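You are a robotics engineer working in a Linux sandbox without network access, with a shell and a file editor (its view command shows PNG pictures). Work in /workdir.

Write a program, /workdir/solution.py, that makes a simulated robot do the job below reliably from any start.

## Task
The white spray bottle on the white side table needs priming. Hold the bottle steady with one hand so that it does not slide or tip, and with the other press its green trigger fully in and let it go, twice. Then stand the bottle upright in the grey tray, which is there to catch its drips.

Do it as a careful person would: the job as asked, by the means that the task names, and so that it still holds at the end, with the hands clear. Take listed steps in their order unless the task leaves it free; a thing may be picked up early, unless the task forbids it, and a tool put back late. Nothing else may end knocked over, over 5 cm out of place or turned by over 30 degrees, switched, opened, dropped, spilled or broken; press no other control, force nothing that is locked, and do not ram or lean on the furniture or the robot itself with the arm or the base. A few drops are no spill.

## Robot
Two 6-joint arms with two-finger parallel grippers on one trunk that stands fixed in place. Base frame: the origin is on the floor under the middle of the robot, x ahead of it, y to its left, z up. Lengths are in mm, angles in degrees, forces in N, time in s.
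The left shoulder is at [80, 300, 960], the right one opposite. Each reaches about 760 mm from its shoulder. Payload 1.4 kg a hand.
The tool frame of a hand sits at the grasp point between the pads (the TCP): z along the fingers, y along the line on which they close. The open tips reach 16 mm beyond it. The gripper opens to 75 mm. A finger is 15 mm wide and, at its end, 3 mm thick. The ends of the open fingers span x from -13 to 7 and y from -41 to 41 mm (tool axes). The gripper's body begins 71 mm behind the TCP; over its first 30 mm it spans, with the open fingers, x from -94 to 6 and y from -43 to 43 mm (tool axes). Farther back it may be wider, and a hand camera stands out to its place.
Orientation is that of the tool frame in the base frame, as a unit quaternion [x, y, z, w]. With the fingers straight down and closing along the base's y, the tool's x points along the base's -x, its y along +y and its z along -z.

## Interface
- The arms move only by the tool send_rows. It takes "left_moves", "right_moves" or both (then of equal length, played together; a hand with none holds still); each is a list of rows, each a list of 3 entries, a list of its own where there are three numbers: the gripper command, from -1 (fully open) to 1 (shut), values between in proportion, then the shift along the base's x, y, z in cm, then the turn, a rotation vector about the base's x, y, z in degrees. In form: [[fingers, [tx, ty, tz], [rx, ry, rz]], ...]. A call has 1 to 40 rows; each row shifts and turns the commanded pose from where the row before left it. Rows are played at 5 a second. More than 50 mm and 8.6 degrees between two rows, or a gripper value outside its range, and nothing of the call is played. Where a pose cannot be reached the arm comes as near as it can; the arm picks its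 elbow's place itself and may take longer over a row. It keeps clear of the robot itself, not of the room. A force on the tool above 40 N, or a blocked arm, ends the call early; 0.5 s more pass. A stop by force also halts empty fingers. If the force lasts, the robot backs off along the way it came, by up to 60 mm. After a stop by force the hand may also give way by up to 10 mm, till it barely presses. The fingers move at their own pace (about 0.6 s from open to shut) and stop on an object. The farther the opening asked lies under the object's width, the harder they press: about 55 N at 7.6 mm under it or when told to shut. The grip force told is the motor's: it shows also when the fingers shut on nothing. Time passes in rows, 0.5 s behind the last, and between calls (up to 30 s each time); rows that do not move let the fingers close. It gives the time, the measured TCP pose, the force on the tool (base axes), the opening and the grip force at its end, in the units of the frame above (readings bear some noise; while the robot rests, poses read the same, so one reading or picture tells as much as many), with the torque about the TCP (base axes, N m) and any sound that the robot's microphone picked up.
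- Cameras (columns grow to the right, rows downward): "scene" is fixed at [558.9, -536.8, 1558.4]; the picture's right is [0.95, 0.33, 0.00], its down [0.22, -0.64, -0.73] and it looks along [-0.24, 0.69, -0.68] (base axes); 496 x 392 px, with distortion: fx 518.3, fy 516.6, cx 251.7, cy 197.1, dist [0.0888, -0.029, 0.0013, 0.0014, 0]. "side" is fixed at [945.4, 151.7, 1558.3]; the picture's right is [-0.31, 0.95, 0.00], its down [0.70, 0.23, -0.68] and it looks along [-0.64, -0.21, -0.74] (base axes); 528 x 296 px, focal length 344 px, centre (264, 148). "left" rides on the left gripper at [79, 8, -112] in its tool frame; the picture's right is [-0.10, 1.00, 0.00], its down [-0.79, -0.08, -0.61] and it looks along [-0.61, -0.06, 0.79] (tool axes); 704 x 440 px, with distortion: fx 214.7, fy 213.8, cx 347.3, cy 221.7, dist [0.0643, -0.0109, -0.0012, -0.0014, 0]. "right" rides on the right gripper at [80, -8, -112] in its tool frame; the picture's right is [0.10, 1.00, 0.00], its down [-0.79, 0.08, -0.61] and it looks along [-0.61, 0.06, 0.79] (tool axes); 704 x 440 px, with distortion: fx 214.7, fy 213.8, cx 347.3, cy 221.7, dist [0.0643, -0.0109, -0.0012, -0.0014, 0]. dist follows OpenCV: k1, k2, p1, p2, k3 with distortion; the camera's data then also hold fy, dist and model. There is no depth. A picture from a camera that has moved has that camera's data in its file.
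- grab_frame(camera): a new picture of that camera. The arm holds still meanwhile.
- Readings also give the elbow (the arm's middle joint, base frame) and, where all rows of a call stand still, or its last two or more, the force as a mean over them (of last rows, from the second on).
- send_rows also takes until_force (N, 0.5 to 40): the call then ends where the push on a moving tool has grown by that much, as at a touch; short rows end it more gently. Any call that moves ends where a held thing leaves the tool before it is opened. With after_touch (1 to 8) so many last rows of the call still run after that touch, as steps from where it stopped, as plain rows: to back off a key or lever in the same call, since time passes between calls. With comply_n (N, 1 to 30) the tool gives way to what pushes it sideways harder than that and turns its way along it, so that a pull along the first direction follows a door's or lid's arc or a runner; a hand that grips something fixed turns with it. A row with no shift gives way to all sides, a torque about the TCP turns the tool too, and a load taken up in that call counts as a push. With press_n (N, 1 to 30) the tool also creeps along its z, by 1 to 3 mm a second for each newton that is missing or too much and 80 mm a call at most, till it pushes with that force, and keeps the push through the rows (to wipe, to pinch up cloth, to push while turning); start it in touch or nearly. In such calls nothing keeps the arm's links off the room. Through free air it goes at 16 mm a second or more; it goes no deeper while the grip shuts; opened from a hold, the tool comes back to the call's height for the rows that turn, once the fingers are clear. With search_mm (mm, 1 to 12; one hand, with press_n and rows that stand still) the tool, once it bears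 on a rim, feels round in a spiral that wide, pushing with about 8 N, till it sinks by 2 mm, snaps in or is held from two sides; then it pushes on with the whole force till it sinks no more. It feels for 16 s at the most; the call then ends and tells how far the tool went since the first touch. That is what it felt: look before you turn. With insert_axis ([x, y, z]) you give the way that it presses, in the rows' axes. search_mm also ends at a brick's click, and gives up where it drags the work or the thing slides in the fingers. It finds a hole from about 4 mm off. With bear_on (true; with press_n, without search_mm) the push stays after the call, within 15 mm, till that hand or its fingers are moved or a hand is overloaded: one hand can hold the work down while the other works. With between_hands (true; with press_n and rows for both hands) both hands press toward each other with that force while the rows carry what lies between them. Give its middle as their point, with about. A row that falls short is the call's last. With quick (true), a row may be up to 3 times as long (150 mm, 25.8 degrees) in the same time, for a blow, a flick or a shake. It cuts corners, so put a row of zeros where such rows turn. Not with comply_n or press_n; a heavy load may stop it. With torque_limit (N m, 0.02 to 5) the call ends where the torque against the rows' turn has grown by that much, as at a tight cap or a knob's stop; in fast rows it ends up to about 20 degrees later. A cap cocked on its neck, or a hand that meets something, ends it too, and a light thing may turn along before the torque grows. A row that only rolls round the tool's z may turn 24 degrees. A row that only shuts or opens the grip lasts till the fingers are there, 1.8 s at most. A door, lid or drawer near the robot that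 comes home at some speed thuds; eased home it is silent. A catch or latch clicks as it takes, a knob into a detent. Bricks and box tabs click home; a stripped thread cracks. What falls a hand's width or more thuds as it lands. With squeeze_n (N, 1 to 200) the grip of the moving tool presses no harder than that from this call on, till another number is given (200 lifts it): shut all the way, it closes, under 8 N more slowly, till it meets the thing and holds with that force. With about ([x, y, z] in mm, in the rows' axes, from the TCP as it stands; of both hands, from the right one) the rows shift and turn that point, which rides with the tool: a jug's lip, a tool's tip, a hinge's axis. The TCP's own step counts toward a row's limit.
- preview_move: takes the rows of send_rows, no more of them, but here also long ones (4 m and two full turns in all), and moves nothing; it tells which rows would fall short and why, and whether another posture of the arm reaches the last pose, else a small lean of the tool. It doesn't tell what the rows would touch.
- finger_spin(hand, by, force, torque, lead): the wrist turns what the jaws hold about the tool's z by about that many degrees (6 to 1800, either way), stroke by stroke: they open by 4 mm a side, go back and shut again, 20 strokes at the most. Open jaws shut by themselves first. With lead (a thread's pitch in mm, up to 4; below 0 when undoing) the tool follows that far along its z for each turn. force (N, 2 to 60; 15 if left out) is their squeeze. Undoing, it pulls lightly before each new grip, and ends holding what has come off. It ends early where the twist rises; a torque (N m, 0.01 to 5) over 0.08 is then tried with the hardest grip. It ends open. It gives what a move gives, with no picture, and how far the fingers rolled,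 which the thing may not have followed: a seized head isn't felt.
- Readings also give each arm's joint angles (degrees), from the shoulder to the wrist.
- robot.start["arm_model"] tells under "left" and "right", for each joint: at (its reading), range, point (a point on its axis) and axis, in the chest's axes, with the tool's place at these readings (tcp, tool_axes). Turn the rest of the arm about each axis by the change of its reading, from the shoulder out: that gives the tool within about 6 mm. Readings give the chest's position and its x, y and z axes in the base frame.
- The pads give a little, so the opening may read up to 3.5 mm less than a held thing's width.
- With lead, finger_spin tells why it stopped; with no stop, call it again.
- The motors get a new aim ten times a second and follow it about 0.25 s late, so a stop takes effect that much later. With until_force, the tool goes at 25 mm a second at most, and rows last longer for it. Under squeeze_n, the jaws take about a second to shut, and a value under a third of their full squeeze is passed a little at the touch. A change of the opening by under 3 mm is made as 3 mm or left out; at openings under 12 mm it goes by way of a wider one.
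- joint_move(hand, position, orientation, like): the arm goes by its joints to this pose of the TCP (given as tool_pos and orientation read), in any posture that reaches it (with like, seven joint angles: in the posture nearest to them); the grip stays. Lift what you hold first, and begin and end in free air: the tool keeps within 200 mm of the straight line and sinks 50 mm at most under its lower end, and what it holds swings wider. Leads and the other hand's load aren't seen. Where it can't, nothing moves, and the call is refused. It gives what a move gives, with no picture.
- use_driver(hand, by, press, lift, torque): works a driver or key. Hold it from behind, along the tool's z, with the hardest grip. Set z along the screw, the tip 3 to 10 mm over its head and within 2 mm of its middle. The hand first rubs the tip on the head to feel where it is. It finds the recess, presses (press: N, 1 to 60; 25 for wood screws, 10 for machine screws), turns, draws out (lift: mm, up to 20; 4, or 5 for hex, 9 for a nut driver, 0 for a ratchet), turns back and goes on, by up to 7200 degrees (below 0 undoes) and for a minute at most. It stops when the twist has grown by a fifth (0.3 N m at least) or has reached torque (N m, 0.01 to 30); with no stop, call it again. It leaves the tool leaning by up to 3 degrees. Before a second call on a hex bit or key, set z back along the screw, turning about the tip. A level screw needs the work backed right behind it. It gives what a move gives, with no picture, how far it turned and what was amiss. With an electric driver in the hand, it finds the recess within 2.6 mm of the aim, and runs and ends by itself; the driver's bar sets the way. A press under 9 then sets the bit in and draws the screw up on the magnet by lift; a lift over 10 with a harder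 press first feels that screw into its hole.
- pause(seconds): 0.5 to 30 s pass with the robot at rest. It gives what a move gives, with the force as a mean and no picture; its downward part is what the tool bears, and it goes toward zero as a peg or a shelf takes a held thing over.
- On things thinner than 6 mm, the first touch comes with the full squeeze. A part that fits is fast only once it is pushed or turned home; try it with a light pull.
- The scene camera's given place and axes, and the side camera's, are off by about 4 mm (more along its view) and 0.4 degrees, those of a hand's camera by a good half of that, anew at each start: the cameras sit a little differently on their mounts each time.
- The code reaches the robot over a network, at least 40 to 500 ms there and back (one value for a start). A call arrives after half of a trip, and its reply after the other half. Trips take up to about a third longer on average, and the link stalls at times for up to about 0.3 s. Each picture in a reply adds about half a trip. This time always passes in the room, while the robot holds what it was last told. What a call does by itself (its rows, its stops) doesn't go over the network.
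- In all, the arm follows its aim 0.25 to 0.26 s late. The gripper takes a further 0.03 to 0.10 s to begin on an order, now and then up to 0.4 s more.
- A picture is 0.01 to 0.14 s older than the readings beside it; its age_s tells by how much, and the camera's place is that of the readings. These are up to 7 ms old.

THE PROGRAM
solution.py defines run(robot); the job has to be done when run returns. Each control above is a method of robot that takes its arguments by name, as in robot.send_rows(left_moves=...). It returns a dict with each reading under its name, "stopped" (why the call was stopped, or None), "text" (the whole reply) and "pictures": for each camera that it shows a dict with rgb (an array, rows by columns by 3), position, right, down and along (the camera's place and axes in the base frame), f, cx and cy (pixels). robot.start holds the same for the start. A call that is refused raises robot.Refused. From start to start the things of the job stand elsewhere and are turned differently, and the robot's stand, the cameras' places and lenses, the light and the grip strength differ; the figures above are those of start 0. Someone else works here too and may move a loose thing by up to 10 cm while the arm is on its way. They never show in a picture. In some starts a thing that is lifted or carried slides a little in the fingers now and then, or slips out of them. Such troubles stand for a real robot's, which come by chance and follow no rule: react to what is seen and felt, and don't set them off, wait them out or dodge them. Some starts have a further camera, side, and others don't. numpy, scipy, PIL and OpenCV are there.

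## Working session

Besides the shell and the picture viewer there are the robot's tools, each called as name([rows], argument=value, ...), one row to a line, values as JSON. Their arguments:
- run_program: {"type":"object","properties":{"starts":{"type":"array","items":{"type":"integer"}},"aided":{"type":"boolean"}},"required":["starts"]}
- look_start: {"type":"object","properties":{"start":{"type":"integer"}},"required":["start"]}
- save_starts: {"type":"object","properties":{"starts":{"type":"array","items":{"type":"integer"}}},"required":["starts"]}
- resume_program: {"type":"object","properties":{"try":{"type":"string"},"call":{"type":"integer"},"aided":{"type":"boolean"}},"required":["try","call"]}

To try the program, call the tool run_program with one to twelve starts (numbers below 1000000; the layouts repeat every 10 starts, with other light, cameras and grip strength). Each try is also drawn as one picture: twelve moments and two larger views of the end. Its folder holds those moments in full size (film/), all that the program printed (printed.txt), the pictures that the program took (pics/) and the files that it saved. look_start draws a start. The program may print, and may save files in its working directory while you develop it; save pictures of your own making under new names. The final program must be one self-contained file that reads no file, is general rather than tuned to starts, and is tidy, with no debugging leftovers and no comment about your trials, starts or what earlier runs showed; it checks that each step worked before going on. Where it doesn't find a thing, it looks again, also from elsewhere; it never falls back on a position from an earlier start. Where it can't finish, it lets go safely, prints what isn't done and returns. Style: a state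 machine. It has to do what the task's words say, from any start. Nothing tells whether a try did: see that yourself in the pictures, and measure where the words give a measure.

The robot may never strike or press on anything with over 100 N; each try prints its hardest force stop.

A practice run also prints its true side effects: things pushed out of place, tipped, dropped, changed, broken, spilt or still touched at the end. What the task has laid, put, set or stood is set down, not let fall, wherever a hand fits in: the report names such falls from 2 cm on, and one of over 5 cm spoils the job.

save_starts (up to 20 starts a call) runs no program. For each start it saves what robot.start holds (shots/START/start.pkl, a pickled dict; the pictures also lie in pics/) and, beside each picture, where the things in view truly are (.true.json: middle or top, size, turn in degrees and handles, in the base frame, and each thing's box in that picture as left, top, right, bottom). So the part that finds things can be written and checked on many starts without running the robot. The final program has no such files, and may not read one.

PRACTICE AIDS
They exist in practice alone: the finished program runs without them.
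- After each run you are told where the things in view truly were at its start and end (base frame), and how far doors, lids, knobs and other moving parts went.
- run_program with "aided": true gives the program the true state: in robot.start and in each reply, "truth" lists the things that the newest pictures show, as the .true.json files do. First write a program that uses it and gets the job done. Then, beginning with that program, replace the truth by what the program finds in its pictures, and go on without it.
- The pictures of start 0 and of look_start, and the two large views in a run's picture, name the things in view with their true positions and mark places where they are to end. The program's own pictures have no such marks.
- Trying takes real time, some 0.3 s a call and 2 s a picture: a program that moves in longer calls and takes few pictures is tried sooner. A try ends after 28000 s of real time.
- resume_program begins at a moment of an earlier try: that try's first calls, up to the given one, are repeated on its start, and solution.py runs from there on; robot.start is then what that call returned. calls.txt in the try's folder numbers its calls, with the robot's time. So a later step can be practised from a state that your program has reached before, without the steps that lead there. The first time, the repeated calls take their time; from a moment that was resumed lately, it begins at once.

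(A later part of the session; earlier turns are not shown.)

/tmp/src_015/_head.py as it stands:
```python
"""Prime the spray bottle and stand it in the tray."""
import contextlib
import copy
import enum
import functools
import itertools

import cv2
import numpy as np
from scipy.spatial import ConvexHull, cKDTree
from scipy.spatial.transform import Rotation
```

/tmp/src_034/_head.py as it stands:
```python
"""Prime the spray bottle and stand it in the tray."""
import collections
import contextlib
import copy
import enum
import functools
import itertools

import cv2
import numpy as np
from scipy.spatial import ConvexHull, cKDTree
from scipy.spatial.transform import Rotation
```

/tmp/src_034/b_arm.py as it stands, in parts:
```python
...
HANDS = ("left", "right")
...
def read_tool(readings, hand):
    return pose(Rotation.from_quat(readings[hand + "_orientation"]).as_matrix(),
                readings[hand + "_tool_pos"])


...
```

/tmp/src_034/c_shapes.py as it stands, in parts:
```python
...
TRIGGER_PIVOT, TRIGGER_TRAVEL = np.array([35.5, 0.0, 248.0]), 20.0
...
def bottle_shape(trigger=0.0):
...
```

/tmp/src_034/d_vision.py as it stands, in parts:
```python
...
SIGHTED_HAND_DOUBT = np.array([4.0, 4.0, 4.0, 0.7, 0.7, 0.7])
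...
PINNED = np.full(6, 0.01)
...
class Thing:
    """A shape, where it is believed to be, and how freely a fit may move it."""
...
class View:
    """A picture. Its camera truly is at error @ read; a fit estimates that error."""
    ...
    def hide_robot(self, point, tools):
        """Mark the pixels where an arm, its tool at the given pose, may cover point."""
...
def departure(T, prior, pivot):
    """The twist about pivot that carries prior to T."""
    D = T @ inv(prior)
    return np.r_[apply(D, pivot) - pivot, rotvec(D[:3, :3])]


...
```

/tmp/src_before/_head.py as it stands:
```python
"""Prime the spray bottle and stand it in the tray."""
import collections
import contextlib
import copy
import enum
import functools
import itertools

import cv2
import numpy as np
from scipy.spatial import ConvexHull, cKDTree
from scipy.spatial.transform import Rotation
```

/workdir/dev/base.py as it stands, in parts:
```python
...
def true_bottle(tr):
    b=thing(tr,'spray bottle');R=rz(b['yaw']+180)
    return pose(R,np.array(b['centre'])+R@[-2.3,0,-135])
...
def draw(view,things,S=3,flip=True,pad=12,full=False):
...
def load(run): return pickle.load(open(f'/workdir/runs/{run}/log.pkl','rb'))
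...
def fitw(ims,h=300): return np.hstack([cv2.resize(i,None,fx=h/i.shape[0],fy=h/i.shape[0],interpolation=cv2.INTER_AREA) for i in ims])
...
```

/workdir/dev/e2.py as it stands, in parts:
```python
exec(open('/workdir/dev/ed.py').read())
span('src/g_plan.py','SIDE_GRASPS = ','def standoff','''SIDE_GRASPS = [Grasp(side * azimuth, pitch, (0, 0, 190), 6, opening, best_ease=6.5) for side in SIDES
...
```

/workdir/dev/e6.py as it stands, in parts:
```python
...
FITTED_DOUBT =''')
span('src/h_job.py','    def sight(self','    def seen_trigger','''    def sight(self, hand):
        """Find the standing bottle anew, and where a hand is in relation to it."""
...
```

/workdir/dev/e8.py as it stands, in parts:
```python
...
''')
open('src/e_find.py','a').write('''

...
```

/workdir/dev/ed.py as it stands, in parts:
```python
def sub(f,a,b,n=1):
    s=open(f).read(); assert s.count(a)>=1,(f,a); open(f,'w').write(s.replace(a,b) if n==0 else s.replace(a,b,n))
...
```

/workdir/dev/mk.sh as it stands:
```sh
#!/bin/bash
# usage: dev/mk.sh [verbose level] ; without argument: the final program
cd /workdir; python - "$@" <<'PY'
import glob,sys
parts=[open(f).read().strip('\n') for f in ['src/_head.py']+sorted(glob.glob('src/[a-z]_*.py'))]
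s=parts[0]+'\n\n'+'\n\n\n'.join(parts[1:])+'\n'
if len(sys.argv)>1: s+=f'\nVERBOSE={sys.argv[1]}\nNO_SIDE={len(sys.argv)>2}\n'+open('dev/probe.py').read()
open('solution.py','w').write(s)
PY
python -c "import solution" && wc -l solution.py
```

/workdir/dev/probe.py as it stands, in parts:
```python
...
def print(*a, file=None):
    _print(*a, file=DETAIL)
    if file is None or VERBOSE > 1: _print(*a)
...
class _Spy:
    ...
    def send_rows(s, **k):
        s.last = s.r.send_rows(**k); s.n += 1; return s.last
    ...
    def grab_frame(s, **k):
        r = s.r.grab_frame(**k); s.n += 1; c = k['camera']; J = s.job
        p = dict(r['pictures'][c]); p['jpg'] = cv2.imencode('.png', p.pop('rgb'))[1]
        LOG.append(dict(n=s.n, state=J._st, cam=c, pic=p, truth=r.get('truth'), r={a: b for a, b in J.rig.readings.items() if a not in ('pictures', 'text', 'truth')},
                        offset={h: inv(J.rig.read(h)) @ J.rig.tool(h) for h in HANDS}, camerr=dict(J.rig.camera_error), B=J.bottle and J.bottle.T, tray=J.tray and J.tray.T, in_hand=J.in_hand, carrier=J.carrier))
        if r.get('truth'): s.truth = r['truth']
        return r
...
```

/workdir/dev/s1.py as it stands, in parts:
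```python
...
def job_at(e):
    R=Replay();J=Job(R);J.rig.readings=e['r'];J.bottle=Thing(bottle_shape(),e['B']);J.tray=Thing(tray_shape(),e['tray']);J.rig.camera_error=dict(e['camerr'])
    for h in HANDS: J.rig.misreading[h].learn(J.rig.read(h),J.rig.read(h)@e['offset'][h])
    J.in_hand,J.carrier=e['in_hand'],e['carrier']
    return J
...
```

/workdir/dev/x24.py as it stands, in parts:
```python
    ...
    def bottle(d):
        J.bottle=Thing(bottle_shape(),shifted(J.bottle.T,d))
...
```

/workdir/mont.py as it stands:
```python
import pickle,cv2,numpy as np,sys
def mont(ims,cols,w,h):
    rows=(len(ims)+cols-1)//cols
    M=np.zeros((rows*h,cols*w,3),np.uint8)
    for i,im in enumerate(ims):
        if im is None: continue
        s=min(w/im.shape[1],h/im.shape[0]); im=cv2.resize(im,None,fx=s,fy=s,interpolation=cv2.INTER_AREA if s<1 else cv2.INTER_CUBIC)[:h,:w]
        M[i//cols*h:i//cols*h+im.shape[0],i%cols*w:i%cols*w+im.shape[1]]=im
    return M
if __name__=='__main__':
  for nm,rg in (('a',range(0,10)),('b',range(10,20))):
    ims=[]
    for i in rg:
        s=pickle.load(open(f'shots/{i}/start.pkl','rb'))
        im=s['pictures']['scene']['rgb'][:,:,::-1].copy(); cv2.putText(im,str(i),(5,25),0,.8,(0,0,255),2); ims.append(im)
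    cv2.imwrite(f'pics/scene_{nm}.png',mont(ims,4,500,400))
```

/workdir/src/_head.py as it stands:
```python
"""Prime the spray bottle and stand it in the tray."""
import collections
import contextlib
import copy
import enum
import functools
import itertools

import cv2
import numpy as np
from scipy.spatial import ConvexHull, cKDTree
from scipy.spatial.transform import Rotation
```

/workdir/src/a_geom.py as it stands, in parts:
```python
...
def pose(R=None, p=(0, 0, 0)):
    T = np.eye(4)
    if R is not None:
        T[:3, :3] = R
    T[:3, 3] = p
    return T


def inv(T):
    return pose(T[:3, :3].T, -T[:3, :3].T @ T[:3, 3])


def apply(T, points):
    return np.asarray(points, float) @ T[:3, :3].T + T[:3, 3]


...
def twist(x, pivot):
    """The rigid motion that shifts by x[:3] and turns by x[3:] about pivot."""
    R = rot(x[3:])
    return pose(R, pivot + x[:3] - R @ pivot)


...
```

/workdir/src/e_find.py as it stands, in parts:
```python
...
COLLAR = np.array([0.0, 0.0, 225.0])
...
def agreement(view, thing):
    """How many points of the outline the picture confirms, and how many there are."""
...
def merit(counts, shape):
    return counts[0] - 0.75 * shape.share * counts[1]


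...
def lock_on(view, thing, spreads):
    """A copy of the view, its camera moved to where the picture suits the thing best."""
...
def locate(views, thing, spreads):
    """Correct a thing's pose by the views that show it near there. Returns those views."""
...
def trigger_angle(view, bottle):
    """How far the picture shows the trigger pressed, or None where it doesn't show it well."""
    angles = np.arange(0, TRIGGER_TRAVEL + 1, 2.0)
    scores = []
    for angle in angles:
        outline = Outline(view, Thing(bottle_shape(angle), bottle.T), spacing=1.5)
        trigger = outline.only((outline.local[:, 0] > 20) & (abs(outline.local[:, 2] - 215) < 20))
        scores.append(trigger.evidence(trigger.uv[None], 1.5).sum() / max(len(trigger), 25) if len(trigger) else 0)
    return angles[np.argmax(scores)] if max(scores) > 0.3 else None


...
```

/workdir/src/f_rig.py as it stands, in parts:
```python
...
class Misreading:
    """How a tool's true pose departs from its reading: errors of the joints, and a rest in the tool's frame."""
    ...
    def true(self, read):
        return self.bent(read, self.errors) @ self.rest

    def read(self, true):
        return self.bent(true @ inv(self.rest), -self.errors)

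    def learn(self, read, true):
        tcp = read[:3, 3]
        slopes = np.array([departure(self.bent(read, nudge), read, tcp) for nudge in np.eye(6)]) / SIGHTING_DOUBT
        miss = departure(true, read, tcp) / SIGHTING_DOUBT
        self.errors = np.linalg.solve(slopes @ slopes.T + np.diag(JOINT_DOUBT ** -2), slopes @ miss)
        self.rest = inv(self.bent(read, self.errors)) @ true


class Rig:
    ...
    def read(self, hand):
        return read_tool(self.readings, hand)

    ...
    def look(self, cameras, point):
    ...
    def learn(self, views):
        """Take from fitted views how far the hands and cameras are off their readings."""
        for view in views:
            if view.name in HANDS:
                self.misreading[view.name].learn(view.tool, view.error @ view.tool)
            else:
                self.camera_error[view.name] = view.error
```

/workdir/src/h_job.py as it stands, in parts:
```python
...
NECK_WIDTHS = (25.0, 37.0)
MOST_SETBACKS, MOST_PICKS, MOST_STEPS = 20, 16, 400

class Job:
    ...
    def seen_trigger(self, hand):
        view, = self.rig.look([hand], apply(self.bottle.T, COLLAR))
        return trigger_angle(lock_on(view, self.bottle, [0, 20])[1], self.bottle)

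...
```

```bash
cd /workdir; cat > dev/u5.py <<'E'
exec(open('/workdir/dev/base.py').read())
s,r=pickle.load(open('runs/036_start77/moment.pkl','rb'));h='right'
def campose(p): return pose(Rotation.from_matrix(np.array([p['right'],p['down'],p['along']]).T).as_matrix(),p['position'])
mount=inv(read_tool(s,h))@campose(r['pictures'][h])
def view_of(n,w):
    p=json.load(open(f'runs/035_start77/pics/{n}_{h}.json'));p['rgb']=cv2.imread(f'runs/035_start77/pics/{n}_{h}.png')[...,::-1].copy()
    T=campose(p)@inv(mount);R=dict(s);R[h+'_tool_pos']=T[:3,3];R[h+'_orientation']=Rotation.from_matrix(T[:3,:3]).as_quat();R[h+'_grip_width']=w
    return View(h,p,R)
B=Thing(bottle_shape(),true_bottle(r['truth']),PINNED);M=Misreading(h)
def seen(n,w):
    v=view_of(n,w);v.error=M.true(v.tool)@inv(v.tool);v.hide_robot(apply(B.T,COLLAR),{'left':read_tool(s,'left'),h:M.true(v.tool)});return v
if __name__=='__main__':
  ims=[]
  for n,w in ((149,75),(158,75),(162,75),(165,75),(174,48.2),(179,75),(180,75),(184,48.2)):
    v=seen(n,w)
    if w==75:
        if n>149: v.doubt=SIGHTED_HAND_DOUBT
        k=locate([v],Thing(bottle_shape(),B.T,PINNED),[0,24,40][:2+(n==149)]);M.learn(k[0].tool,k[0].error@k[0].tool);print(n,agreement(k[0],B))
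    else:
        for sp in (0,20):
          for a in (0,20):
            t=Thing(bottle_shape(a),B.T);c,l=lock_on(v,t,[sp]);print(n,'spread',sp,'shape',a,c,round(merit(c,t.shape),1),departure(l.error,v.error,v.pivot),'angle',trigger_angle(l,B))
            if n==184: ims.append(draw(l,[t],S=3))
  cv2.imwrite('pics/u5.png',fitw(ims,560))
E
python dev/u5.py
```

```text
149 [126.5 143.6]
158 [119.  141.1]
162 [127.2 160.2]
165 [123.8 168.2]
174 spread 0 shape 0 [ 53.  103.8] 10.2 [ 2.1 -0.2  1.4  0.8  0.1  1. ] angle 20.0
174 spread 0 shape 20 [ 79.  128.8] 25.8 [2.3 0.1 1.3 0.5 0.3 1.4] angle 20.0
174 spread 20 shape 0 [ 54.5 103.2] 11.9 [ 2.5 -0.3  0.9 -0.   1.1  0.1] angle 20.0
174 spread 20 shape 20 [ 77.5 131.5] 23.3 [ 2.9 -0.2  0.9 -0.2  1.4 -1.2] angle 20.0
179 [123.  170.7]
180 [119.5 174.6]
184 spread 0 shape 0 [ 26.2 105.8] -17.4 [ 1.  -2.7 -2.1  0.2  1.6 -0.3] angle 18.0
184 spread 0 shape 20 [ 45.8 132.5] -8.9 [ 0.8 -3.1 -1.9  0.2  1.6 -2.1] angle 20.0
184 spread 20 shape 0 [ 37.8 118.9] -11.3 [ -3.  -10.2  -1.7   1.    0.4   0. ] angle 2.0
184 spread 20 shape 20 [ 58.5 139.1] 1.1 [-1.8 -8.1 -2.4  0.3 -0.8  0.9] angle 20.0
```

```bash
cd /workdir; cat > dev/u6.py <<'E'
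"""trigger readings on logged pictures with added pose errors: old rule against new ones"""
exec(open('/workdir/dev/s1.py').read().split("if __name__")[0])
rng=np.random.default_rng(0);OUT=[]
for run in sys.argv[2:]:
    if not os.path.exists(f'runs/{run}/log.pkl'): continue
    L=load(run)
    for i,e in enumerate(L):
        h=e['cam']
        if h not in HANDS or not(e['state']=='press' or e['state']=='let_go' and L[i-1]['state']=='let_go'): continue
        J=job_at(e);J.rig.robot.g={h:e};v0,=J.rig.look([h],apply(J.bottle.T,COLLAR))
        t=[t for t in e['truth'] or [] if 'now' in t];true=t[0]['now'] if t else np.nan
        for k in range(4):
            v=copy.copy(v0)
            if k: v.error=twist(rng.normal(0,[4,4,4,1,1,1]),v.pivot)@v.error
            locks=[lock_on(v,Thing(bottle_shape(a),J.bottle.T),[0,20]) for a in (0,20)]
            A=[trigger_angle(l[1],J.bottle) for l in locks]
            OUT.append((run,e['n'],e['state'],k,true,e['r'][h+'_grip_width'],e['r'][h+'_finger_force'],*[np.nan if a is None else a for a in A],*[merit(l[0],J.bottle.shape) for l in locks]))
pickle.dump(OUT,open(f'/tmp/u6_{sys.argv[1]}.pkl','wb'))
E
export OMP_NUM_THREADS=1 OPENBLAS_NUM_THREADS=1; cd runs; A=$(ls -d 023_* 024_* 025_* 026_*); B=$(ls -d 029_* 034_*); cd ..; (timeout 570 python dev/u6.py a $A & timeout 570 python dev/u6.py b $B; wait)
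cat > dev/u7.py <<'E'
import pickle,numpy as np,collections
O=pickle.load(open('/tmp/u6_a.pkl','rb'))+pickle.load(open('/tmp/u6_b.pkl','rb'))
for st in('press','let_go'):
  for pert in(0,1):
    R=[o for o in O if o[2]==st and (o[3]>0)==pert and not(st=='press' and o[4]<17)]
    c=lambda f:sorted(collections.Counter(str(f(o)) for o in R).items())
    print(st,'perturbed' if pert else 'as logged',len(R));print('   old',c(lambda o:o[7]));print('   new',c(lambda o:o[7] if o[9]>o[10] else o[8]))
print('presses with truth');print([(o[4],o[5],o[6]) for o in O if o[2]=='press' and o[3]==0 and (o[4]<19.95 or o[5]<45)])
for o in O:
    if o[2]=='press' and o[4]<17: print(np.round(o[3:],1),o[:2])
E
python dev/u7.py
```

```text
press as logged 84
   old [('18.0', 10), ('20.0', 73), ('nan', 1)]
   new [('18.0', 12), ('20.0', 72)]
press perturbed 252
   old [('12.0', 1), ('14.0', 4), ('16.0', 10), ('18.0', 60), ('20.0', 151), ('nan', 26)]
   new [('16.0', 2), ('18.0', 61), ('20.0', 182), ('nan', 7)]
let_go as logged 87
   old [('0.0', 81), ('2.0', 2), ('4.0', 3), ('nan', 1)]
   new [('0.0', 81), ('2.0', 2), ('4.0', 3), ('nan', 1)]
let_go perturbed 261
   old [('0.0', 241), ('2.0', 9), ('4.0', 8), ('nan', 3)]
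   new [('0.0', 239), ('12.0', 1), ('2.0', 8), ('4.0', 9), ('nan', 4)]
presses with truth
[(20.0, 39.1, 49.8), (20.0, 42.2, 32.9), (nan, 40.3, 20.0), (nan, 40.3, 25.3), (nan, 41.3, 33.0)]
```

```bash
cd /workdir; python - <<'E'
exec(open('dev/ed.py').read())
f='src/e_find.py'
sub(f,'''    angles = np.arange(0, TRIGGER_TRAVEL + 1, 2.0)
''','''    locks = [lock_on(view, Thing(bottle_shape(angle), bottle.T), [0, 20]) for angle in (0.0, TRIGGER_TRAVEL)]
    _, view = max(locks, key=lambda lock: merit(lock[0], bottle.shape))
    angles = np.arange(0, TRIGGER_TRAVEL + 1, 2.0)
''')
sub('src/h_job.py','return trigger_angle(lock_on(view, self.bottle, [0, 20])[1], self.bottle)','return trigger_angle(view, self.bottle)')
E
grep -H -E " press .* w4[0-3]\.[0-9] f[0-9.]+$" runs/02[3-69]_*/detail.txt runs/034_*/detail.txt | cut -c1-220; for r in 029_start50 029_start54 029_start58 034_start62 034_start65; do echo $r $(grep -m1 "plan.*w[25][36] az" runs/$r/detail.txt) $(grep -m1 " reach_trigger " runs/$r/detail.txt | cut -c1-12); done
cat > solution.py <<'E'
def run(robot):
    s=robot.start
    h='left' if s['left_grip_width']>70 else 'right';out=[]
    for w in (64,60,57,54,51,48,45,42,38):
        r=robot.send_rows(**{h+'_moves':[[1-2*w/75,[0,0,0],[0,0,0]]]*5})
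        t=[t['now'] for t in robot.grab_frame(camera=h)['truth'] if 'now' in t]
        out.append((w,r[h+'_grip_width'],r[h+'_finger_force'],t))
    print(out)
E
```

```text
runs/023_start1/detail.txt:#40 73s press B [ 394.6 -133.9  819.7] -16 t0.1 | true [ 391.8 -136.3  822. ] -17 t3 trig 20.0 | r [-1.5  0.8  1.1] [0.7 0.  1.4] w55.7 f53.4 | l [  2.4 -12.4   1.3] [ 1.9  0.1 -6.2] w41.6 f51.
runs/023_start7/detail.txt:#41 70s press B [ 358.2 -112.2  819.6] -15 t0.0 | true [ 353.8 -115.4  822. ] -16 t4 trig 20.0 | r [-1.2 -0.8  0.7] [ 0.1 -0.3  1.4] w55.9 f59.0 | l [  3.  -13.7   0.5] [ 2.4 -0.1 -6. ] w41.1 f
runs/025_start37/detail.txt:#92 188s press B [ 350.9 -111.5  819.7] -14 t0.0 | true [ 353.8 -112.4  820. ] -15 t1 trig 20.0 | r [ 1.2 -1.8 -0.7] [-0.1  0.3  0.5] w55.9 f59.8 | l [ 8.  -7.7 -1.1] [ 0.1  0.2 -4.2] w42.2 f3
runs/026_start42/detail.txt:#42 78s press B [ 539.1 -105.2  820. ] 12 t0.0 | r [-1.5 -1.8  2.1] [ 1.  -0.2  0.2] w23.9 f51.2 | l [ 6.4 -9.6  2.7] [ 1.1  0.6 -3.4] w40.3 f20.0
runs/026_start42/detail.txt:#98 185s press B [ 541.1 -105.6  819.8] 10 t0.0 | r [-1.2 -2.3  0.7] [-0.1 -0.   0.1] w55.1 f51.1 | l [  5.  -11.1   0.6] [ 1.3  0.8 -3.2] w40.3 f25.3
runs/034_start64/detail.txt:#43 77s press B [411.5 -97.1 819.9] -26 t0.0 | l [-2.7 -0.1  3.9] [-0.4 -0.3 -0.8] w56.0 f54.6 | r [ 7.3 10.  -1.5] [-0.   1.   4.5] w41.3 f33.0
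029_start50 #8 plan right az0/p30/w23 az-110/p-0/w30 #38 58s reac
029_start54 #8 plan left az0/p30/w56 az95/p-0/w30 #34 53s reac
029_start58 #8 plan left az0/p30/w56 az95/p-0/w30 #40 56s reac
034_start62 #7 plan right az0/p30/w56 az-100/p-4/w30 #33 49s reac
034_start65 #7 plan right az180/p38/w23 az110/p-0/w30 #35 50s reac
```

resume_program(try="029_start50", call=38, aided=true)

```text
start 50: the program ran to its end; ended at 80 s after 18 calls; force stops 0; side effects: spray is still touched; spray trigger is still touched; picture: runs/037_start50/film.png
truly, at the start (base frame, mm): spray bottle middle [418.0, -116.0, 955.0], turned -151.0 degrees; spray bottle trigger middle [450.0, -98.0, 1045.0], turned to -0.0 degrees (shut 0.0, open 20.0); housing tray top [575.0, 103.0, 823.0], turned -50.0 degrees; rubber stamp middle [621.0, 240.0, 859.0], turned -90.0 degrees; housing tray middle [575.0, 103.0, 834.0], turned -50.0 degrees; workpiece pallet middle [582.0, 590.0, 823.0], turned -90.0 degrees
truly, at the end (base frame, mm): spray bottle middle [418.0, -115.0, 955.0], turned -151.0 degrees; spray bottle trigger middle [443.0, -101.0, 1045.0], turned to 20.0 degrees (shut 0.0, open 20.0); housing tray top [575.0, 103.0, 823.0], turned -50.0 degrees; housing tray middle [575.0, 103.0, 834.0], turned -50.0 degrees; rubber stamp middle [621.0, 240.0, 859.0], turned -90.0 degrees
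truly, parts that move: spray bottle trigger turns from 0 (shut) to 20 (open) degrees: -0 at the start, -0 to 20 on the way, 20 at the end
[(64, 64.0, 0.1, [-0.0]), (60, 60.5, 3.1, [-0.0]), (57, 58.2, 11.5, [3.4]), (54, 55.8, 14.2, [7.4]), (51, 53.2, 18.6, [11.9]), (48, 50.5, 19.3, [16.5]), (45, 48.2, 27.3, [20.0]), (42, 47.9, 52.5, [20.0]), (38, 47.9, 52.0, [20.0])]
```

resume_program(try="029_start54", call=34, aided=true)

```text
start 54: the program ran to its end; ended at 73 s after 18 calls; force stops 0; side effects: spray is still touched; spray trigger is still touched; picture: runs/038_start54/film.png
truly, at the start (base frame, mm): spray bottle middle [418.0, -95.0, 955.0], turned 154.0 degrees; spray bottle trigger middle [451.0, -111.0, 1045.0], turned to -0.0 degrees (shut 0.0, open 20.0); housing tray top [585.0, 37.0, 823.0], turned 108.0 degrees; rubber stamp middle [592.0, 190.0, 859.0], turned -90.0 degrees; workpiece pallet middle [582.0, 540.0, 823.0], turned -90.0 degrees; housing tray middle [585.0, 37.0, 834.0], turned 108.0 degrees
truly, at the end (base frame, mm): spray bottle middle [419.0, -95.0, 955.0], turned 154.0 degrees; spray bottle trigger middle [445.0, -108.0, 1045.0], turned to 20.0 degrees (shut 0.0, open 20.0); housing tray top [585.0, 37.0, 823.0], turned 108.0 degrees; housing tray middle [585.0, 37.0, 834.0], turned 108.0 degrees; rubber stamp middle [592.0, 190.0, 859.0], turned -90.0 degrees
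truly, parts that move: spray bottle trigger turns from 0 (shut) to 20 (open) degrees: -0 at the start, -0 to 20 on the way, 20 at the end
[(64, 64.0, 0.0, [-0.0]), (60, 61.0, 6.1, [1.3]), (57, 57.7, 8.0, [7.5]), (54, 55.5, 10.3, [11.3]), (51, 52.5, 10.6, [16.3]), (48, 50.3, 19.8, [20.0]), (45, 50.3, 31.4, [20.0]), (42, 50.0, 53.0, [20.0]), (38, 50.0, 52.5, [20.0])]
```

resume_program(try="034_start62", call=33, aided=true)

```text
start 62: the program ran to its end; ended at 65 s after 18 calls; force stops 0; side effects: spray is still touched; spray trigger is still touched; picture: runs/039_start62/film.png
truly, at the start (base frame, mm): spray bottle middle [541.0, -108.0, 955.0], turned -169.0 degrees; spray bottle trigger middle [577.0, -100.0, 1045.0], turned to -0.0 degrees (shut 0.0, open 20.0); housing tray top [692.0, 35.0, 823.0], turned 34.0 degrees; rubber stamp middle [718.0, 204.0, 859.0], turned -90.0 degrees; housing tray middle [692.0, 35.0, 834.0], turned 34.0 degrees; workpiece pallet middle [632.0, 640.0, 823.0], turned -90.0 degrees
truly, at the end (base frame, mm): spray bottle middle [542.0, -108.0, 955.0], turned -169.0 degrees; spray bottle trigger middle [570.0, -102.0, 1045.0], turned to 20.0 degrees (shut 0.0, open 20.0); housing tray top [692.0, 35.0, 823.0], turned 34.0 degrees; housing tray middle [692.0, 35.0, 834.0], turned 34.0 degrees; rubber stamp middle [718.0, 204.0, 859.0], turned -90.0 degrees
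truly, parts that move: spray bottle trigger turns from 0 (shut) to 20 (open) degrees: -0 at the start, -0 to 20 on the way, 20 at the end
[(64, 64.0, 0.1, [-0.0]), (60, 61.7, 8.0, [0.5]), (57, 56.8, 11.0, [8.2]), (54, 55.1, 12.7, [10.6]), (51, 53.1, 13.9, [13.6]), (48, 50.8, 19.7, [17.5]), (45, 49.2, 32.5, [20.0]), (42, 48.8, 49.6, [20.0]), (38, 48.8, 49.9, [20.0])]
```

resume_program(try="034_start65", call=35, aided=true)

```text
start 65: the program ran to its end; ended at 66 s after 18 calls; force stops 0; side effects: spray is still touched; spray trigger is still touched; picture: runs/040_start65/film.png
truly, at the start (base frame, mm): spray bottle middle [444.0, -97.0, 955.0], turned 53.0 degrees; spray bottle trigger middle [422.0, -126.0, 1045.0], turned to -0.0 degrees (shut 0.0, open 20.0); housing tray top [601.0, -83.0, 823.0], turned 42.0 degrees; housing tray middle [601.0, -83.0, 834.0], turned 42.0 degrees; rubber stamp middle [668.0, 152.0, 859.0], turned -90.0 degrees; workpiece pallet middle [582.0, 590.0, 823.0], turned -90.0 degrees
truly, at the end (base frame, mm): spray bottle middle [445.0, -97.0, 955.0], turned 52.0 degrees; spray bottle trigger middle [428.0, -120.0, 1045.0], turned to 20.0 degrees (shut 0.0, open 20.0); housing tray top [601.0, -83.0, 823.0], turned 42.0 degrees; housing tray middle [601.0, -83.0, 834.0], turned 42.0 degrees; rubber stamp middle [668.0, 152.0, 859.0], turned -90.0 degrees
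truly, parts that move: spray bottle trigger turns from 0 (shut) to 20 (open) degrees: -0 at the start, -0 to 20 on the way, 20 at the end
[(64, 64.0, 0.0, [-0.0]), (60, 60.8, 4.1, [-0.0]), (57, 57.8, 9.4, [4.8]), (54, 54.0, 11.6, [11.3]), (51, 52.4, 13.0, [13.8]), (48, 47.5, 48.9, [20.0]), (45, 47.8, 21.9, [20.0]), (42, 47.5, 51.7, [20.0]), (38, 47.5, 51.8, [20.0])]
```

```bash
cd /workdir; dev/mk.sh
```

```text
1619 solution.py
```

run_program(starts=[80,81,82,83,84,85,86,87,88,89])

```text
start 80: the program ran to its end; ended at 318 s after 288 calls; force stops 0; side effects: none; picture: runs/041_start80/film.png
truly, at the start (base frame, mm): spray bottle middle [418.0, -116.0, 955.0], turned -151.0 degrees; spray bottle trigger middle [450.0, -98.0, 1045.0], turned to -0.0 degrees (shut 0.0, open 20.0); housing tray top [575.0, 103.0, 823.0], turned -50.0 degrees; rubber stamp middle [621.0, 240.0, 859.0], turned -90.0 degrees; housing tray middle [575.0, 103.0, 834.0], turned -50.0 degrees; workpiece pallet middle [582.0, 590.0, 823.0], turned -90.0 degrees
truly, at the end (base frame, mm): spray bottle middle [580.0, 103.0, 958.0], turned 128.0 degrees; spray bottle trigger middle [602.0, 74.0, 1048.0], turned to -0.0 degrees (shut 0.0, open 20.0); housing tray top [575.0, 103.0, 823.0], turned -50.0 degrees; rubber stamp middle [621.0, 240.0, 859.0], turned -90.0 degrees; housing tray middle [575.0, 103.0, 834.0], turned -50.0 degrees
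truly, parts that move: spray bottle trigger turns from 0 (shut) to 20 (open) degrees: -0 at the start, -0 to 20 on the way, -0 at the end
LIFT: the bottle has slipped in the right hand
Done: the bottle is primed and stands in the tray.

start 81: the program ran to its end; ended at 536 s after 457 calls; force stops 0; side effects: none; picture: runs/041_start81/film.png
truly, at the start (base frame, mm): spray bottle middle [396.0, -133.0, 955.0], turned 163.0 degrees; spray bottle trigger middle [432.0, -143.0, 1045.0], turned to -0.0 degrees (shut 0.0, open 20.0); housing tray top [436.0, 220.0, 823.0], turned -90.0 degrees; housing tray middle [436.0, 220.0, 834.0], turned -90.0 degrees; rubber stamp middle [586.0, 240.0, 859.0], turned -90.0 degrees; workpiece pallet middle [532.0, 590.0, 823.0], turned -90.0 degrees
truly, at the end (base frame, mm): spray bottle middle [434.0, 224.0, 958.0], turned -99.0 degrees; spray bottle trigger middle [440.0, 261.0, 1048.0], turned to -0.0 degrees (shut 0.0, open 20.0); housing tray top [436.0, 220.0, 823.0], turned -90.0 degrees; housing tray middle [436.0, 220.0, 834.0], turned -90.0 degrees; rubber stamp middle [586.0, 240.0, 859.0], turned -90.0 degrees
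truly, parts that move: spray bottle trigger turns from 0 (shut) to 20 (open) degrees: -0 at the start, -0 to 20 on the way, -0 at the end
LIFT: the bottle has slipped in the right hand
CARRY: the bottle has slipped in the right hand
CARRY: the bottle has slipped in the right hand
CARRY: the bottle has slipped in the right hand
LIFT: the bottle has slipped in the right hand
Done: the bottle is primed and stands in the tray.

start 82: the program ran to its end; ended at 251 s after 187 calls; force stops 0; side effects: none; picture: runs/041_start82/film.png
truly, at the start (base frame, mm): spray bottle middle [541.0, -108.0, 955.0], turned -169.0 degrees; spray bottle trigger middle [577.0, -100.0, 1045.0], turned to -0.0 degrees (shut 0.0, open 20.0); housing tray top [692.0, 35.0, 823.0], turned 34.0 degrees; rubber stamp middle [718.0, 204.0, 859.0], turned -90.0 degrees; housing tray middle [692.0, 35.0, 834.0], turned 34.0 degrees; workpiece pallet middle [632.0, 640.0, 823.0], turned -90.0 degrees
truly, at the end (base frame, mm): spray bottle middle [694.0, 40.0, 958.0], turned -145.0 degrees; spray bottle trigger middle [724.0, 61.0, 1048.0], turned to -0.0 degrees (shut 0.0, open 20.0); housing tray top [692.0, 35.0, 823.0], turned 34.0 degrees
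truly, parts that move: spray bottle trigger turns from 0 (shut) to 20 (open) degrees: -0 at the start, -0 to 20 on the way, -0 at the end
Done: the bottle is primed and stands in the tray.

start 83: the program ran to its end; ended at 428 s after 379 calls; force stops 0; side effects: none; picture: runs/041_start83/film.png
truly, at the start (base frame, mm): spray bottle middle [478.0, 0.0, 955.0], turned 54.0 degrees; spray bottle trigger middle [456.0, -30.0, 1045.0], turned to -0.0 degrees (shut 0.0, open 20.0); housing tray top [711.0, 109.0, 823.0], turned -31.0 degrees; rubber stamp middle [718.0, 337.0, 859.0], turned -90.0 degrees; housing tray middle [711.0, 109.0, 834.0], turned -31.0 degrees; workpiece pallet middle [632.0, 640.0, 823.0], turned -90.0 degrees
truly, at the end (base frame, mm): spray bottle middle [711.0, 109.0, 958.0], turned -27.0 degrees; spray bottle trigger middle [679.0, 126.0, 1048.0], turned to -0.0 degrees (shut 0.0, open 20.0); housing tray top [711.0, 109.0, 823.0], turned -31.0 degrees
truly, parts that move: spray bottle trigger turns from 0 (shut) to 20 (open) degrees: -0 at the start, -0 to 20 on the way, -0 at the end
CARRY: the bottle has slipped in the right hand
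LIFT: the right arm stopped (stopped (right hand): the held thing left the tool; the commanded pose is now the measured one)
CARRY: the bottle has slipped in the left hand
Done: the bottle is primed and stands in the tray.

start 84: the program ran to its end; ended at 247 s after 165 calls; force stops 0; side effects: none; picture: runs/041_start84/film.png
truly, at the start (base frame, mm): spray bottle middle [418.0, -95.0, 955.0], turned 154.0 degrees; spray bottle trigger middle [451.0, -111.0, 1045.0], turned to -0.0 degrees (shut 0.0, open 20.0); housing tray top [585.0, 37.0, 823.0], turned 108.0 degrees; rubber stamp middle [592.0, 190.0, 859.0], turned -90.0 degrees; workpiece pallet middle [582.0, 540.0, 823.0], turned -90.0 degrees; housing tray middle [585.0, 37.0, 834.0], turned 108.0 degrees
truly, at the end (base frame, mm): spray bottle middle [586.0, 36.0, 958.0], turned 116.0 degrees; spray bottle trigger middle [603.0, 3.0, 1048.0], turned to -0.0 degrees (shut 0.0, open 20.0); housing tray top [585.0, 37.0, 823.0], turned 108.0 degrees; rubber stamp middle [592.0, 190.0, 859.0], turned -90.0 degrees
truly, parts that move: spray bottle trigger turns from 0 (shut) to 20 (open) degrees: -0 at the start, -0 to 20 on the way, -0 at the end
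Done: the bottle is primed and stands in the tray.

start 85: the program ran to its end; ended at 208 s after 157 calls; force stops 0; side effects: none; picture: runs/041_start85/film.png
truly, at the start (base frame, mm): spray bottle middle [444.0, -97.0, 955.0], turned 53.0 degrees; spray bottle trigger middle [422.0, -126.0, 1045.0], turned to -0.0 degrees (shut 0.0, open 20.0); housing tray top [601.0, -83.0, 823.0], turned 42.0 degrees; housing tray middle [601.0, -83.0, 834.0], turned 42.0 degrees; rubber stamp middle [668.0, 152.0, 859.0], turned -90.0 degrees; workpiece pallet middle [582.0, 590.0, 823.0], turned -90.0 degrees
truly, at the end (base frame, mm): spray bottle middle [601.0, -85.0, 958.0], turned 43.0 degrees; spray bottle trigger middle [574.0, -110.0, 1048.0], turned to -0.0 degrees (shut 0.0, open 20.0); housing tray top [601.0, -83.0, 823.0], turned 42.0 degrees
truly, parts that move: spray bottle trigger turns from 0 (shut) to 20 (open) degrees: -0 at the start, -0 to 20 on the way, -0 at the end
Done: the bottle is primed and stands in the tray.

start 86: the program ran to its end; ended at 240 s after 253 calls; force stops 0; side effects: none; picture: runs/041_start86/film.png
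truly, at the start (base frame, mm): spray bottle middle [419.0, -94.0, 955.0], turned 41.0 degrees; spray bottle trigger middle [392.0, -118.0, 1045.0], turned to -0.0 degrees (shut 0.0, open 20.0); housing tray top [671.0, 127.0, 823.0], turned 92.0 degrees; rubber stamp middle [714.0, 240.0, 859.0], turned -90.0 degrees; housing tray middle [671.0, 127.0, 834.0], turned 92.0 degrees; workpiece pallet middle [582.0, 590.0, 823.0], turned -90.0 degrees
truly, at the end (base frame, mm): spray bottle middle [670.0, 131.0, 958.0], turned -69.0 degrees; spray bottle trigger middle [657.0, 165.0, 1048.0], turned to -0.0 degrees (shut 0.0, open 20.0); housing tray top [671.0, 127.0, 823.0], turned 92.0 degrees
truly, parts that move: spray bottle trigger turns from 0 (shut) to 20 (open) degrees: -0 at the start, -0 to 20 on the way, -0 at the end
Done: the bottle is primed and stands in the tray.

start 87: the program ran to its end; ended at 262 s after 242 calls; force stops 0; side effects: none; picture: runs/041_start87/film.png
truly, at the start (base frame, mm): spray bottle middle [358.0, -114.0, 955.0], turned 165.0 degrees; spray bottle trigger middle [394.0, -123.0, 1045.0], turned to -0.0 degrees (shut 0.0, open 20.0); housing tray top [440.0, 47.0, 823.0], turned 154.0 degrees; rubber stamp middle [583.0, 190.0, 859.0], turned -90.0 degrees; housing tray middle [440.0, 47.0, 834.0], turned 154.0 degrees; workpiece pallet middle [532.0, 540.0, 823.0], turned -90.0 degrees; cylinder housing middle [698.0, 606.0, 825.0], turned -90.0 degrees
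truly, at the end (base frame, mm): spray bottle middle [445.0, 44.0, 958.0], turned 154.0 degrees; spray bottle trigger middle [478.0, 28.0, 1048.0], turned to -0.0 degrees (shut 0.0, open 20.0); housing tray top [440.0, 47.0, 823.0], turned 154.0 degrees; housing tray middle [440.0, 47.0, 834.0], turned 154.0 degrees; rubber stamp middle [583.0, 190.0, 859.0], turned -90.0 degrees
truly, parts that move: spray bottle trigger turns from 0 (shut) to 20 (open) degrees: -0 at the start, -0 to 20 on the way, -0 at the end
Done: the bottle is primed and stands in the tray.

start 88: the program ran to its end; ended at 267 s after 233 calls; force stops 0; side effects: none; picture: runs/041_start88/film.png
truly, at the start (base frame, mm): spray bottle middle [415.0, -46.0, 955.0], turned 160.0 degrees; spray bottle trigger middle [450.0, -58.0, 1045.0], turned to -0.0 degrees (shut 0.0, open 20.0); housing tray top [627.0, -29.0, 823.0], turned 59.0 degrees; rubber stamp middle [618.0, 145.0, 859.0], turned -90.0 degrees; workpiece pallet middle [532.0, 590.0, 823.0], turned -90.0 degrees; housing tray middle [627.0, -29.0, 834.0], turned 59.0 degrees
truly, at the end (base frame, mm): spray bottle middle [630.0, -27.0, 958.0], turned -128.0 degrees; spray bottle trigger middle [652.0, 2.0, 1048.0], turned to -0.0 degrees (shut 0.0, open 20.0); housing tray top [627.0, -29.0, 823.0], turned 59.0 degrees; rubber stamp middle [618.0, 145.0, 859.0], turned -90.0 degrees
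truly, parts that move: spray bottle trigger turns from 0 (shut) to 20 (open) degrees: -0 at the start, -0 to 20 on the way, -0 at the end
Done: the bottle is primed and stands in the tray.

start 89: the program ran to its end; ended at 180 s after 183 calls; force stops 0; side effects: none; picture: runs/041_start89/film.png
truly, at the start (base frame, mm): spray bottle middle [476.0, -34.0, 955.0], turned 13.0 degrees; spray bottle trigger middle [440.0, -42.0, 1045.0], turned to -0.0 degrees (shut 0.0, open 20.0); housing tray top [702.0, -47.0, 823.0], turned 49.0 degrees; workpiece pallet middle [582.0, 540.0, 823.0], turned -90.0 degrees; rubber stamp middle [719.0, 190.0, 859.0], turned -90.0 degrees; housing tray middle [702.0, -47.0, 834.0], turned 49.0 degrees
truly, at the end (base frame, mm): spray bottle middle [700.0, -48.0, 958.0], turned 42.0 degrees; spray bottle trigger middle [673.0, -72.0, 1048.0], turned to -0.0 degrees (shut 0.0, open 20.0); housing tray top [702.0, -47.0, 823.0], turned 49.0 degrees
truly, parts that move: spray bottle trigger turns from 0 (shut) to 20 (open) degrees: -0 at the start, -0 to 20 on the way, -0 at the end
Done: the bottle is primed and stands in the tray.
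```

```bash
cd /workdir; cat > dev/u3.py <<'E'
"""u3.py RUN... : the pressing hand's pictures of each stroke and release, picked by the order of the pictures"""
import sys,glob,os,cv2,numpy as np
def stack(rows):
    w=max(r.shape[1] for r in rows);return np.vstack([np.pad(r,((0,0),(0,w-r.shape[1]),(0,0))) for r in rows])
rows=[]
for run in sys.argv[1:]:
    F=sorted(glob.glob(f'runs/{run}/pics/*.png'),key=lambda f:int(os.path.basename(f).split('_')[0]));C=[f.split('_')[-1][:-4] for f in F];ims=[];tags=[]
    for k in range(5,len(F)-1):
        if C[k]=='side' and C[k-1]=='scene' and C[k-2]==C[k+1]:
            n=1
            while k+n+1<len(F) and C[k+n+1]==C[k+1]: n+=1
            S=F[k+1:k+n+1]
            if n>3:
                tags.append(n)
                for j in [j for j in range(3,n) if j%3!=1]:
                    im=cv2.imread(S[j])[185:345,257:437][::-1,::-1]
                    im=(255*(im/255.)**.6).astype(np.uint8);cv2.putText(im,run.split('start')[1]+' '+os.path.basename(S[j])[:5],(2,154),0,.45,(0,255,255),1);ims.append(im)
    print(run,'pictures per priming (9 = two strokes)',tags)
    if ims: rows.append(np.hstack(ims))
half=(len(rows)+1)//2;A,B=stack(rows[:half]),stack(rows[half:]) if rows[half:] else None
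cv2.imwrite('pics/u3.png',A if B is None else np.hstack([A,np.zeros((len(A),14,3),np.uint8),np.pad(B,((0,len(A)-len(B)),(0,0),(0,0)))]))
E
python dev/u3.py 035_start7{0,1,2,3,4,5,6,7,8,9}; python dev/u3.py $(cd runs; ls -d 041_start8?)
```

```text
035_start70 pictures per priming (9 = two strokes) [9]
035_start71 pictures per priming (9 = two strokes) [9]
035_start72 pictures per priming (9 = two strokes) [9]
035_start73 pictures per priming (9 = two strokes) [9]
035_start74 pictures per priming (9 = two strokes) [9]
035_start75 pictures per priming (9 = two strokes) [9]
035_start76 pictures per priming (9 = two strokes) [9]
035_start77 pictures per priming (9 = two strokes) [7, 6]
035_start78 pictures per priming (9 = two strokes) [9]
035_start79 pictures per priming (9 = two strokes) [9]
041_start80 pictures per priming (9 = two strokes) [9]
041_start81 pictures per priming (9 = two strokes) [9]
041_start82 pictures per priming (9 = two strokes) [9]
041_start83 pictures per priming (9 = two strokes) [9]
041_start84 pictures per priming (9 = two strokes) [9]
041_start85 pictures per priming (9 = two strokes) [9]
041_start86 pictures per priming (9 = two strokes) [9]
041_start87 pictures per priming (9 = two strokes) [9]
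041_start88 pictures per priming (9 = two strokes) [9]
041_start89 pictures per priming (9 = two strokes) [9]
```

View /workdir/pics/u3.png

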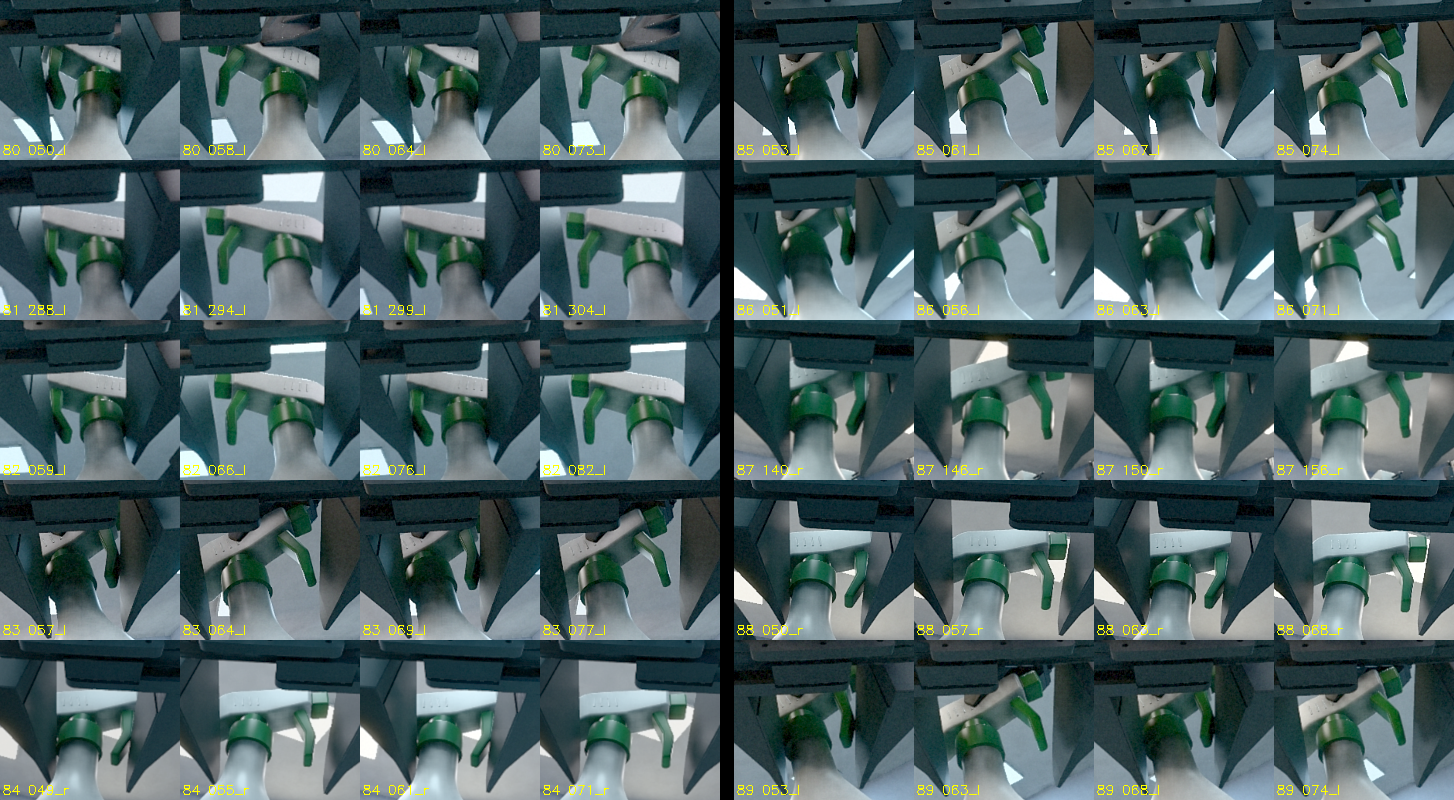

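View /workdir/runs/041_start81/film.png

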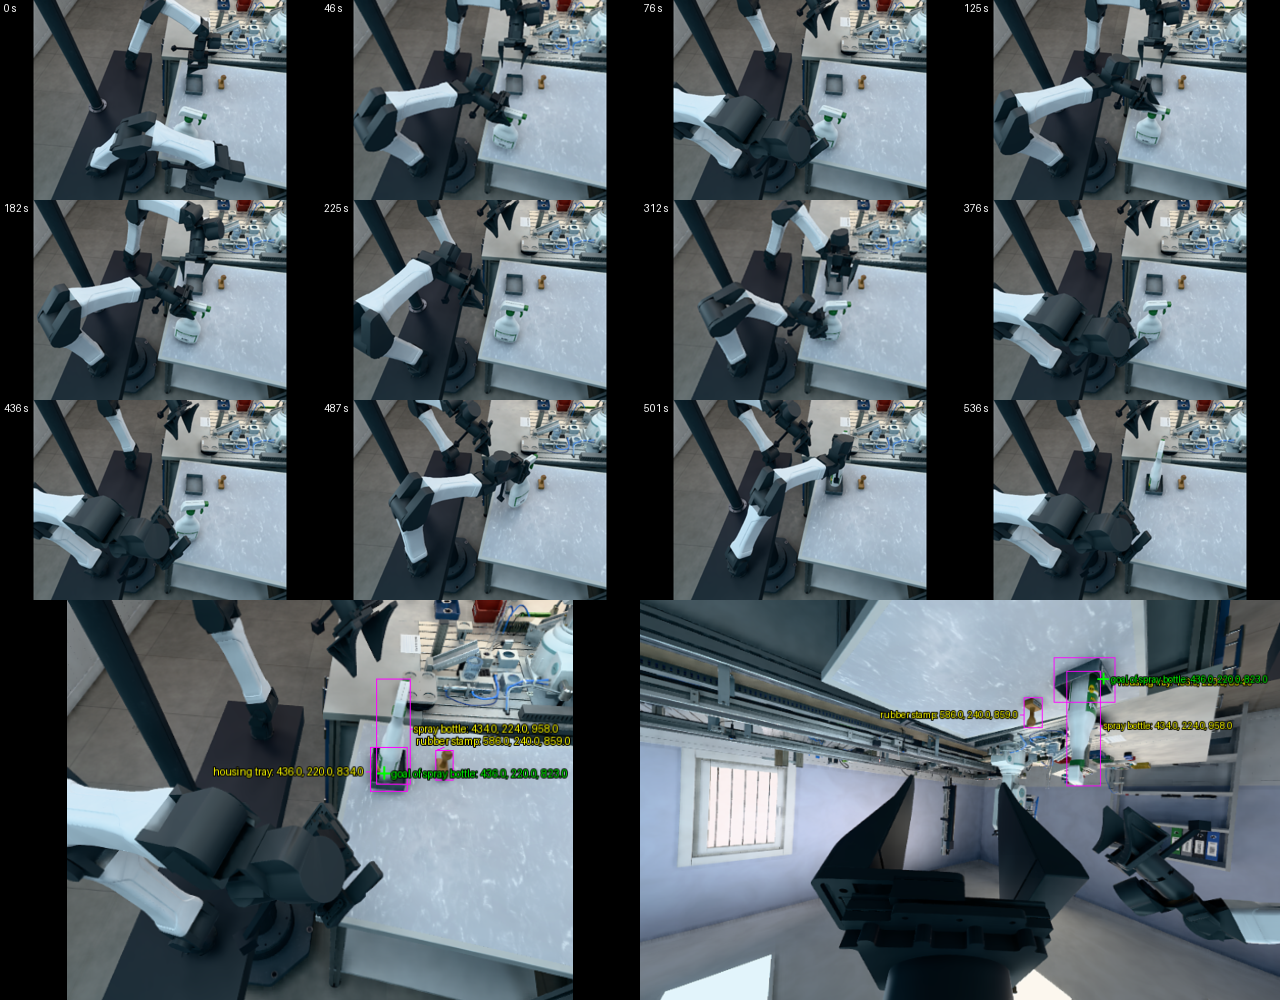

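```bash
cd /workdir; awk '{k=substr($4,1,1); if(k!=p){printf "%s%s ", p, n; n=0}; n++; p=k; if(k=="p") printf "[#%s %ss]\n",$1,$2}' runs/041_start81/calls.txt; echo; echo; awk '{k=substr($4,1,1); if(k!=p){printf "%s%s ", p, n; n=0}; n++; p=k; if(k=="p") printf "[#%s %ss]\n",$1,$2}' runs/041_start83/calls.txt
```

```text
 s4 g4 s1 g3 s4 g1 s2 g1 s2 g1 s5 g1 j5 [#35 52.7s]
p1 g4 j3 g4 s6 g4 s2 g3 s6 g1 s1 g1 s2 g1 s6 g1 j5 g4 j1 [#91 121.8s]
p1 g4 j2 g4 s6 g4 s1 g3 s2 g1 s3 g1 s2 g1 s3 g1 j7 g4 j1 [#142 186.2s]
p1 g4 j2 g4 s7 g4 s1 g3 s4 g1 s2 g1 s2 g1 s5 g1 j5 g4 j1 g1 j1 g1 j1 [#199 253.7s]
p1 g4 j3 g4 s6 g4 s2 g3 s2 g1 s4 g1 s2 g1 s5 g3 s3 g1 s4 g1 s4 g1 s5 g1 s4 g2 s4 g1 s3 g2 s11 g4 s2 g3 s3 g1 s1 g1 s2 g1 s5 g1 j4 [#320 413.0s]
p1 s7 g4 s2 g3 s4 g1 s1 g1 s1 g1 s3 g1 j7 g4 j1 g1 j1 g1 j1 g1 j1 g1 j1 g1 j1 g1 j1 g1 j1 g1 j1 g1 j1 g1 j1 g4 j2 g4 j1 g4 j1 g4 j1 g1 j1 g1 j1 g1 j1 g1 j1 g1 j1 g1 j1 g1 j1 g1 j1 g5 j1 g4 j15 g4 s6 

 s4 g4 s1 g3 s6 g1 s2 g1 s5 g1 s6 g3 s2 g1 s1 g1 s1 g1 s4 g1 s4 g2 s3 g1 s5 g2 s11 g4 s1 g3 s2 g1 s3 g1 s2 g1 s2 g1 j6 g4 j1 [#110 139.9s]
p1 s6 g4 s1 g3 s2 g1 s2 g1 s4 g1 s2 g1 j6 [#145 192.1s]
p1 s6 g4 s1 g3 s4 g1 s2 g1 s2 g1 s4 g1 j6 g4 j1 g1 j1 g1 j1 g1 j1 g1 j1 g1 j1 g1 j1 g1 j1 g1 j1 g5 j9 g4 s7 g4 s2 g3 s2 g1 s2 g1 s1 g1 s1 g1 j7 g4 j1 g1 j1 [#261 318.5s]
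p1 g4 j4 g4 s6 g4 s2 g3 s6 g1 s2 g1 s1 g1 s2 g1 j8 g4 j4 g4 j2 g4 j1 g1 j1 g1 j1 g1 j1 g1 j1 g1 j1 g5 j1 g1 j1 g5 j12 g4 s6 
```

```bash
cd /workdir; cp solution.py /tmp/solution_041.py; sed -i 's/^MOST_SETBACKS, MOST_PICKS, MOST_STEPS = 20, 16, 400/MOST_SETBACKS, MOST_PICKS, MOST_STEPS = 30, 24, 600/' src/h_job.py; dev/mk.sh; diff /tmp/solution_041.py solution.py
```

```text
1619 solution.py
1202c1202
< MOST_SETBACKS, MOST_PICKS, MOST_STEPS = 20, 16, 400
---
> MOST_SETBACKS, MOST_PICKS, MOST_STEPS = 30, 24, 600
```

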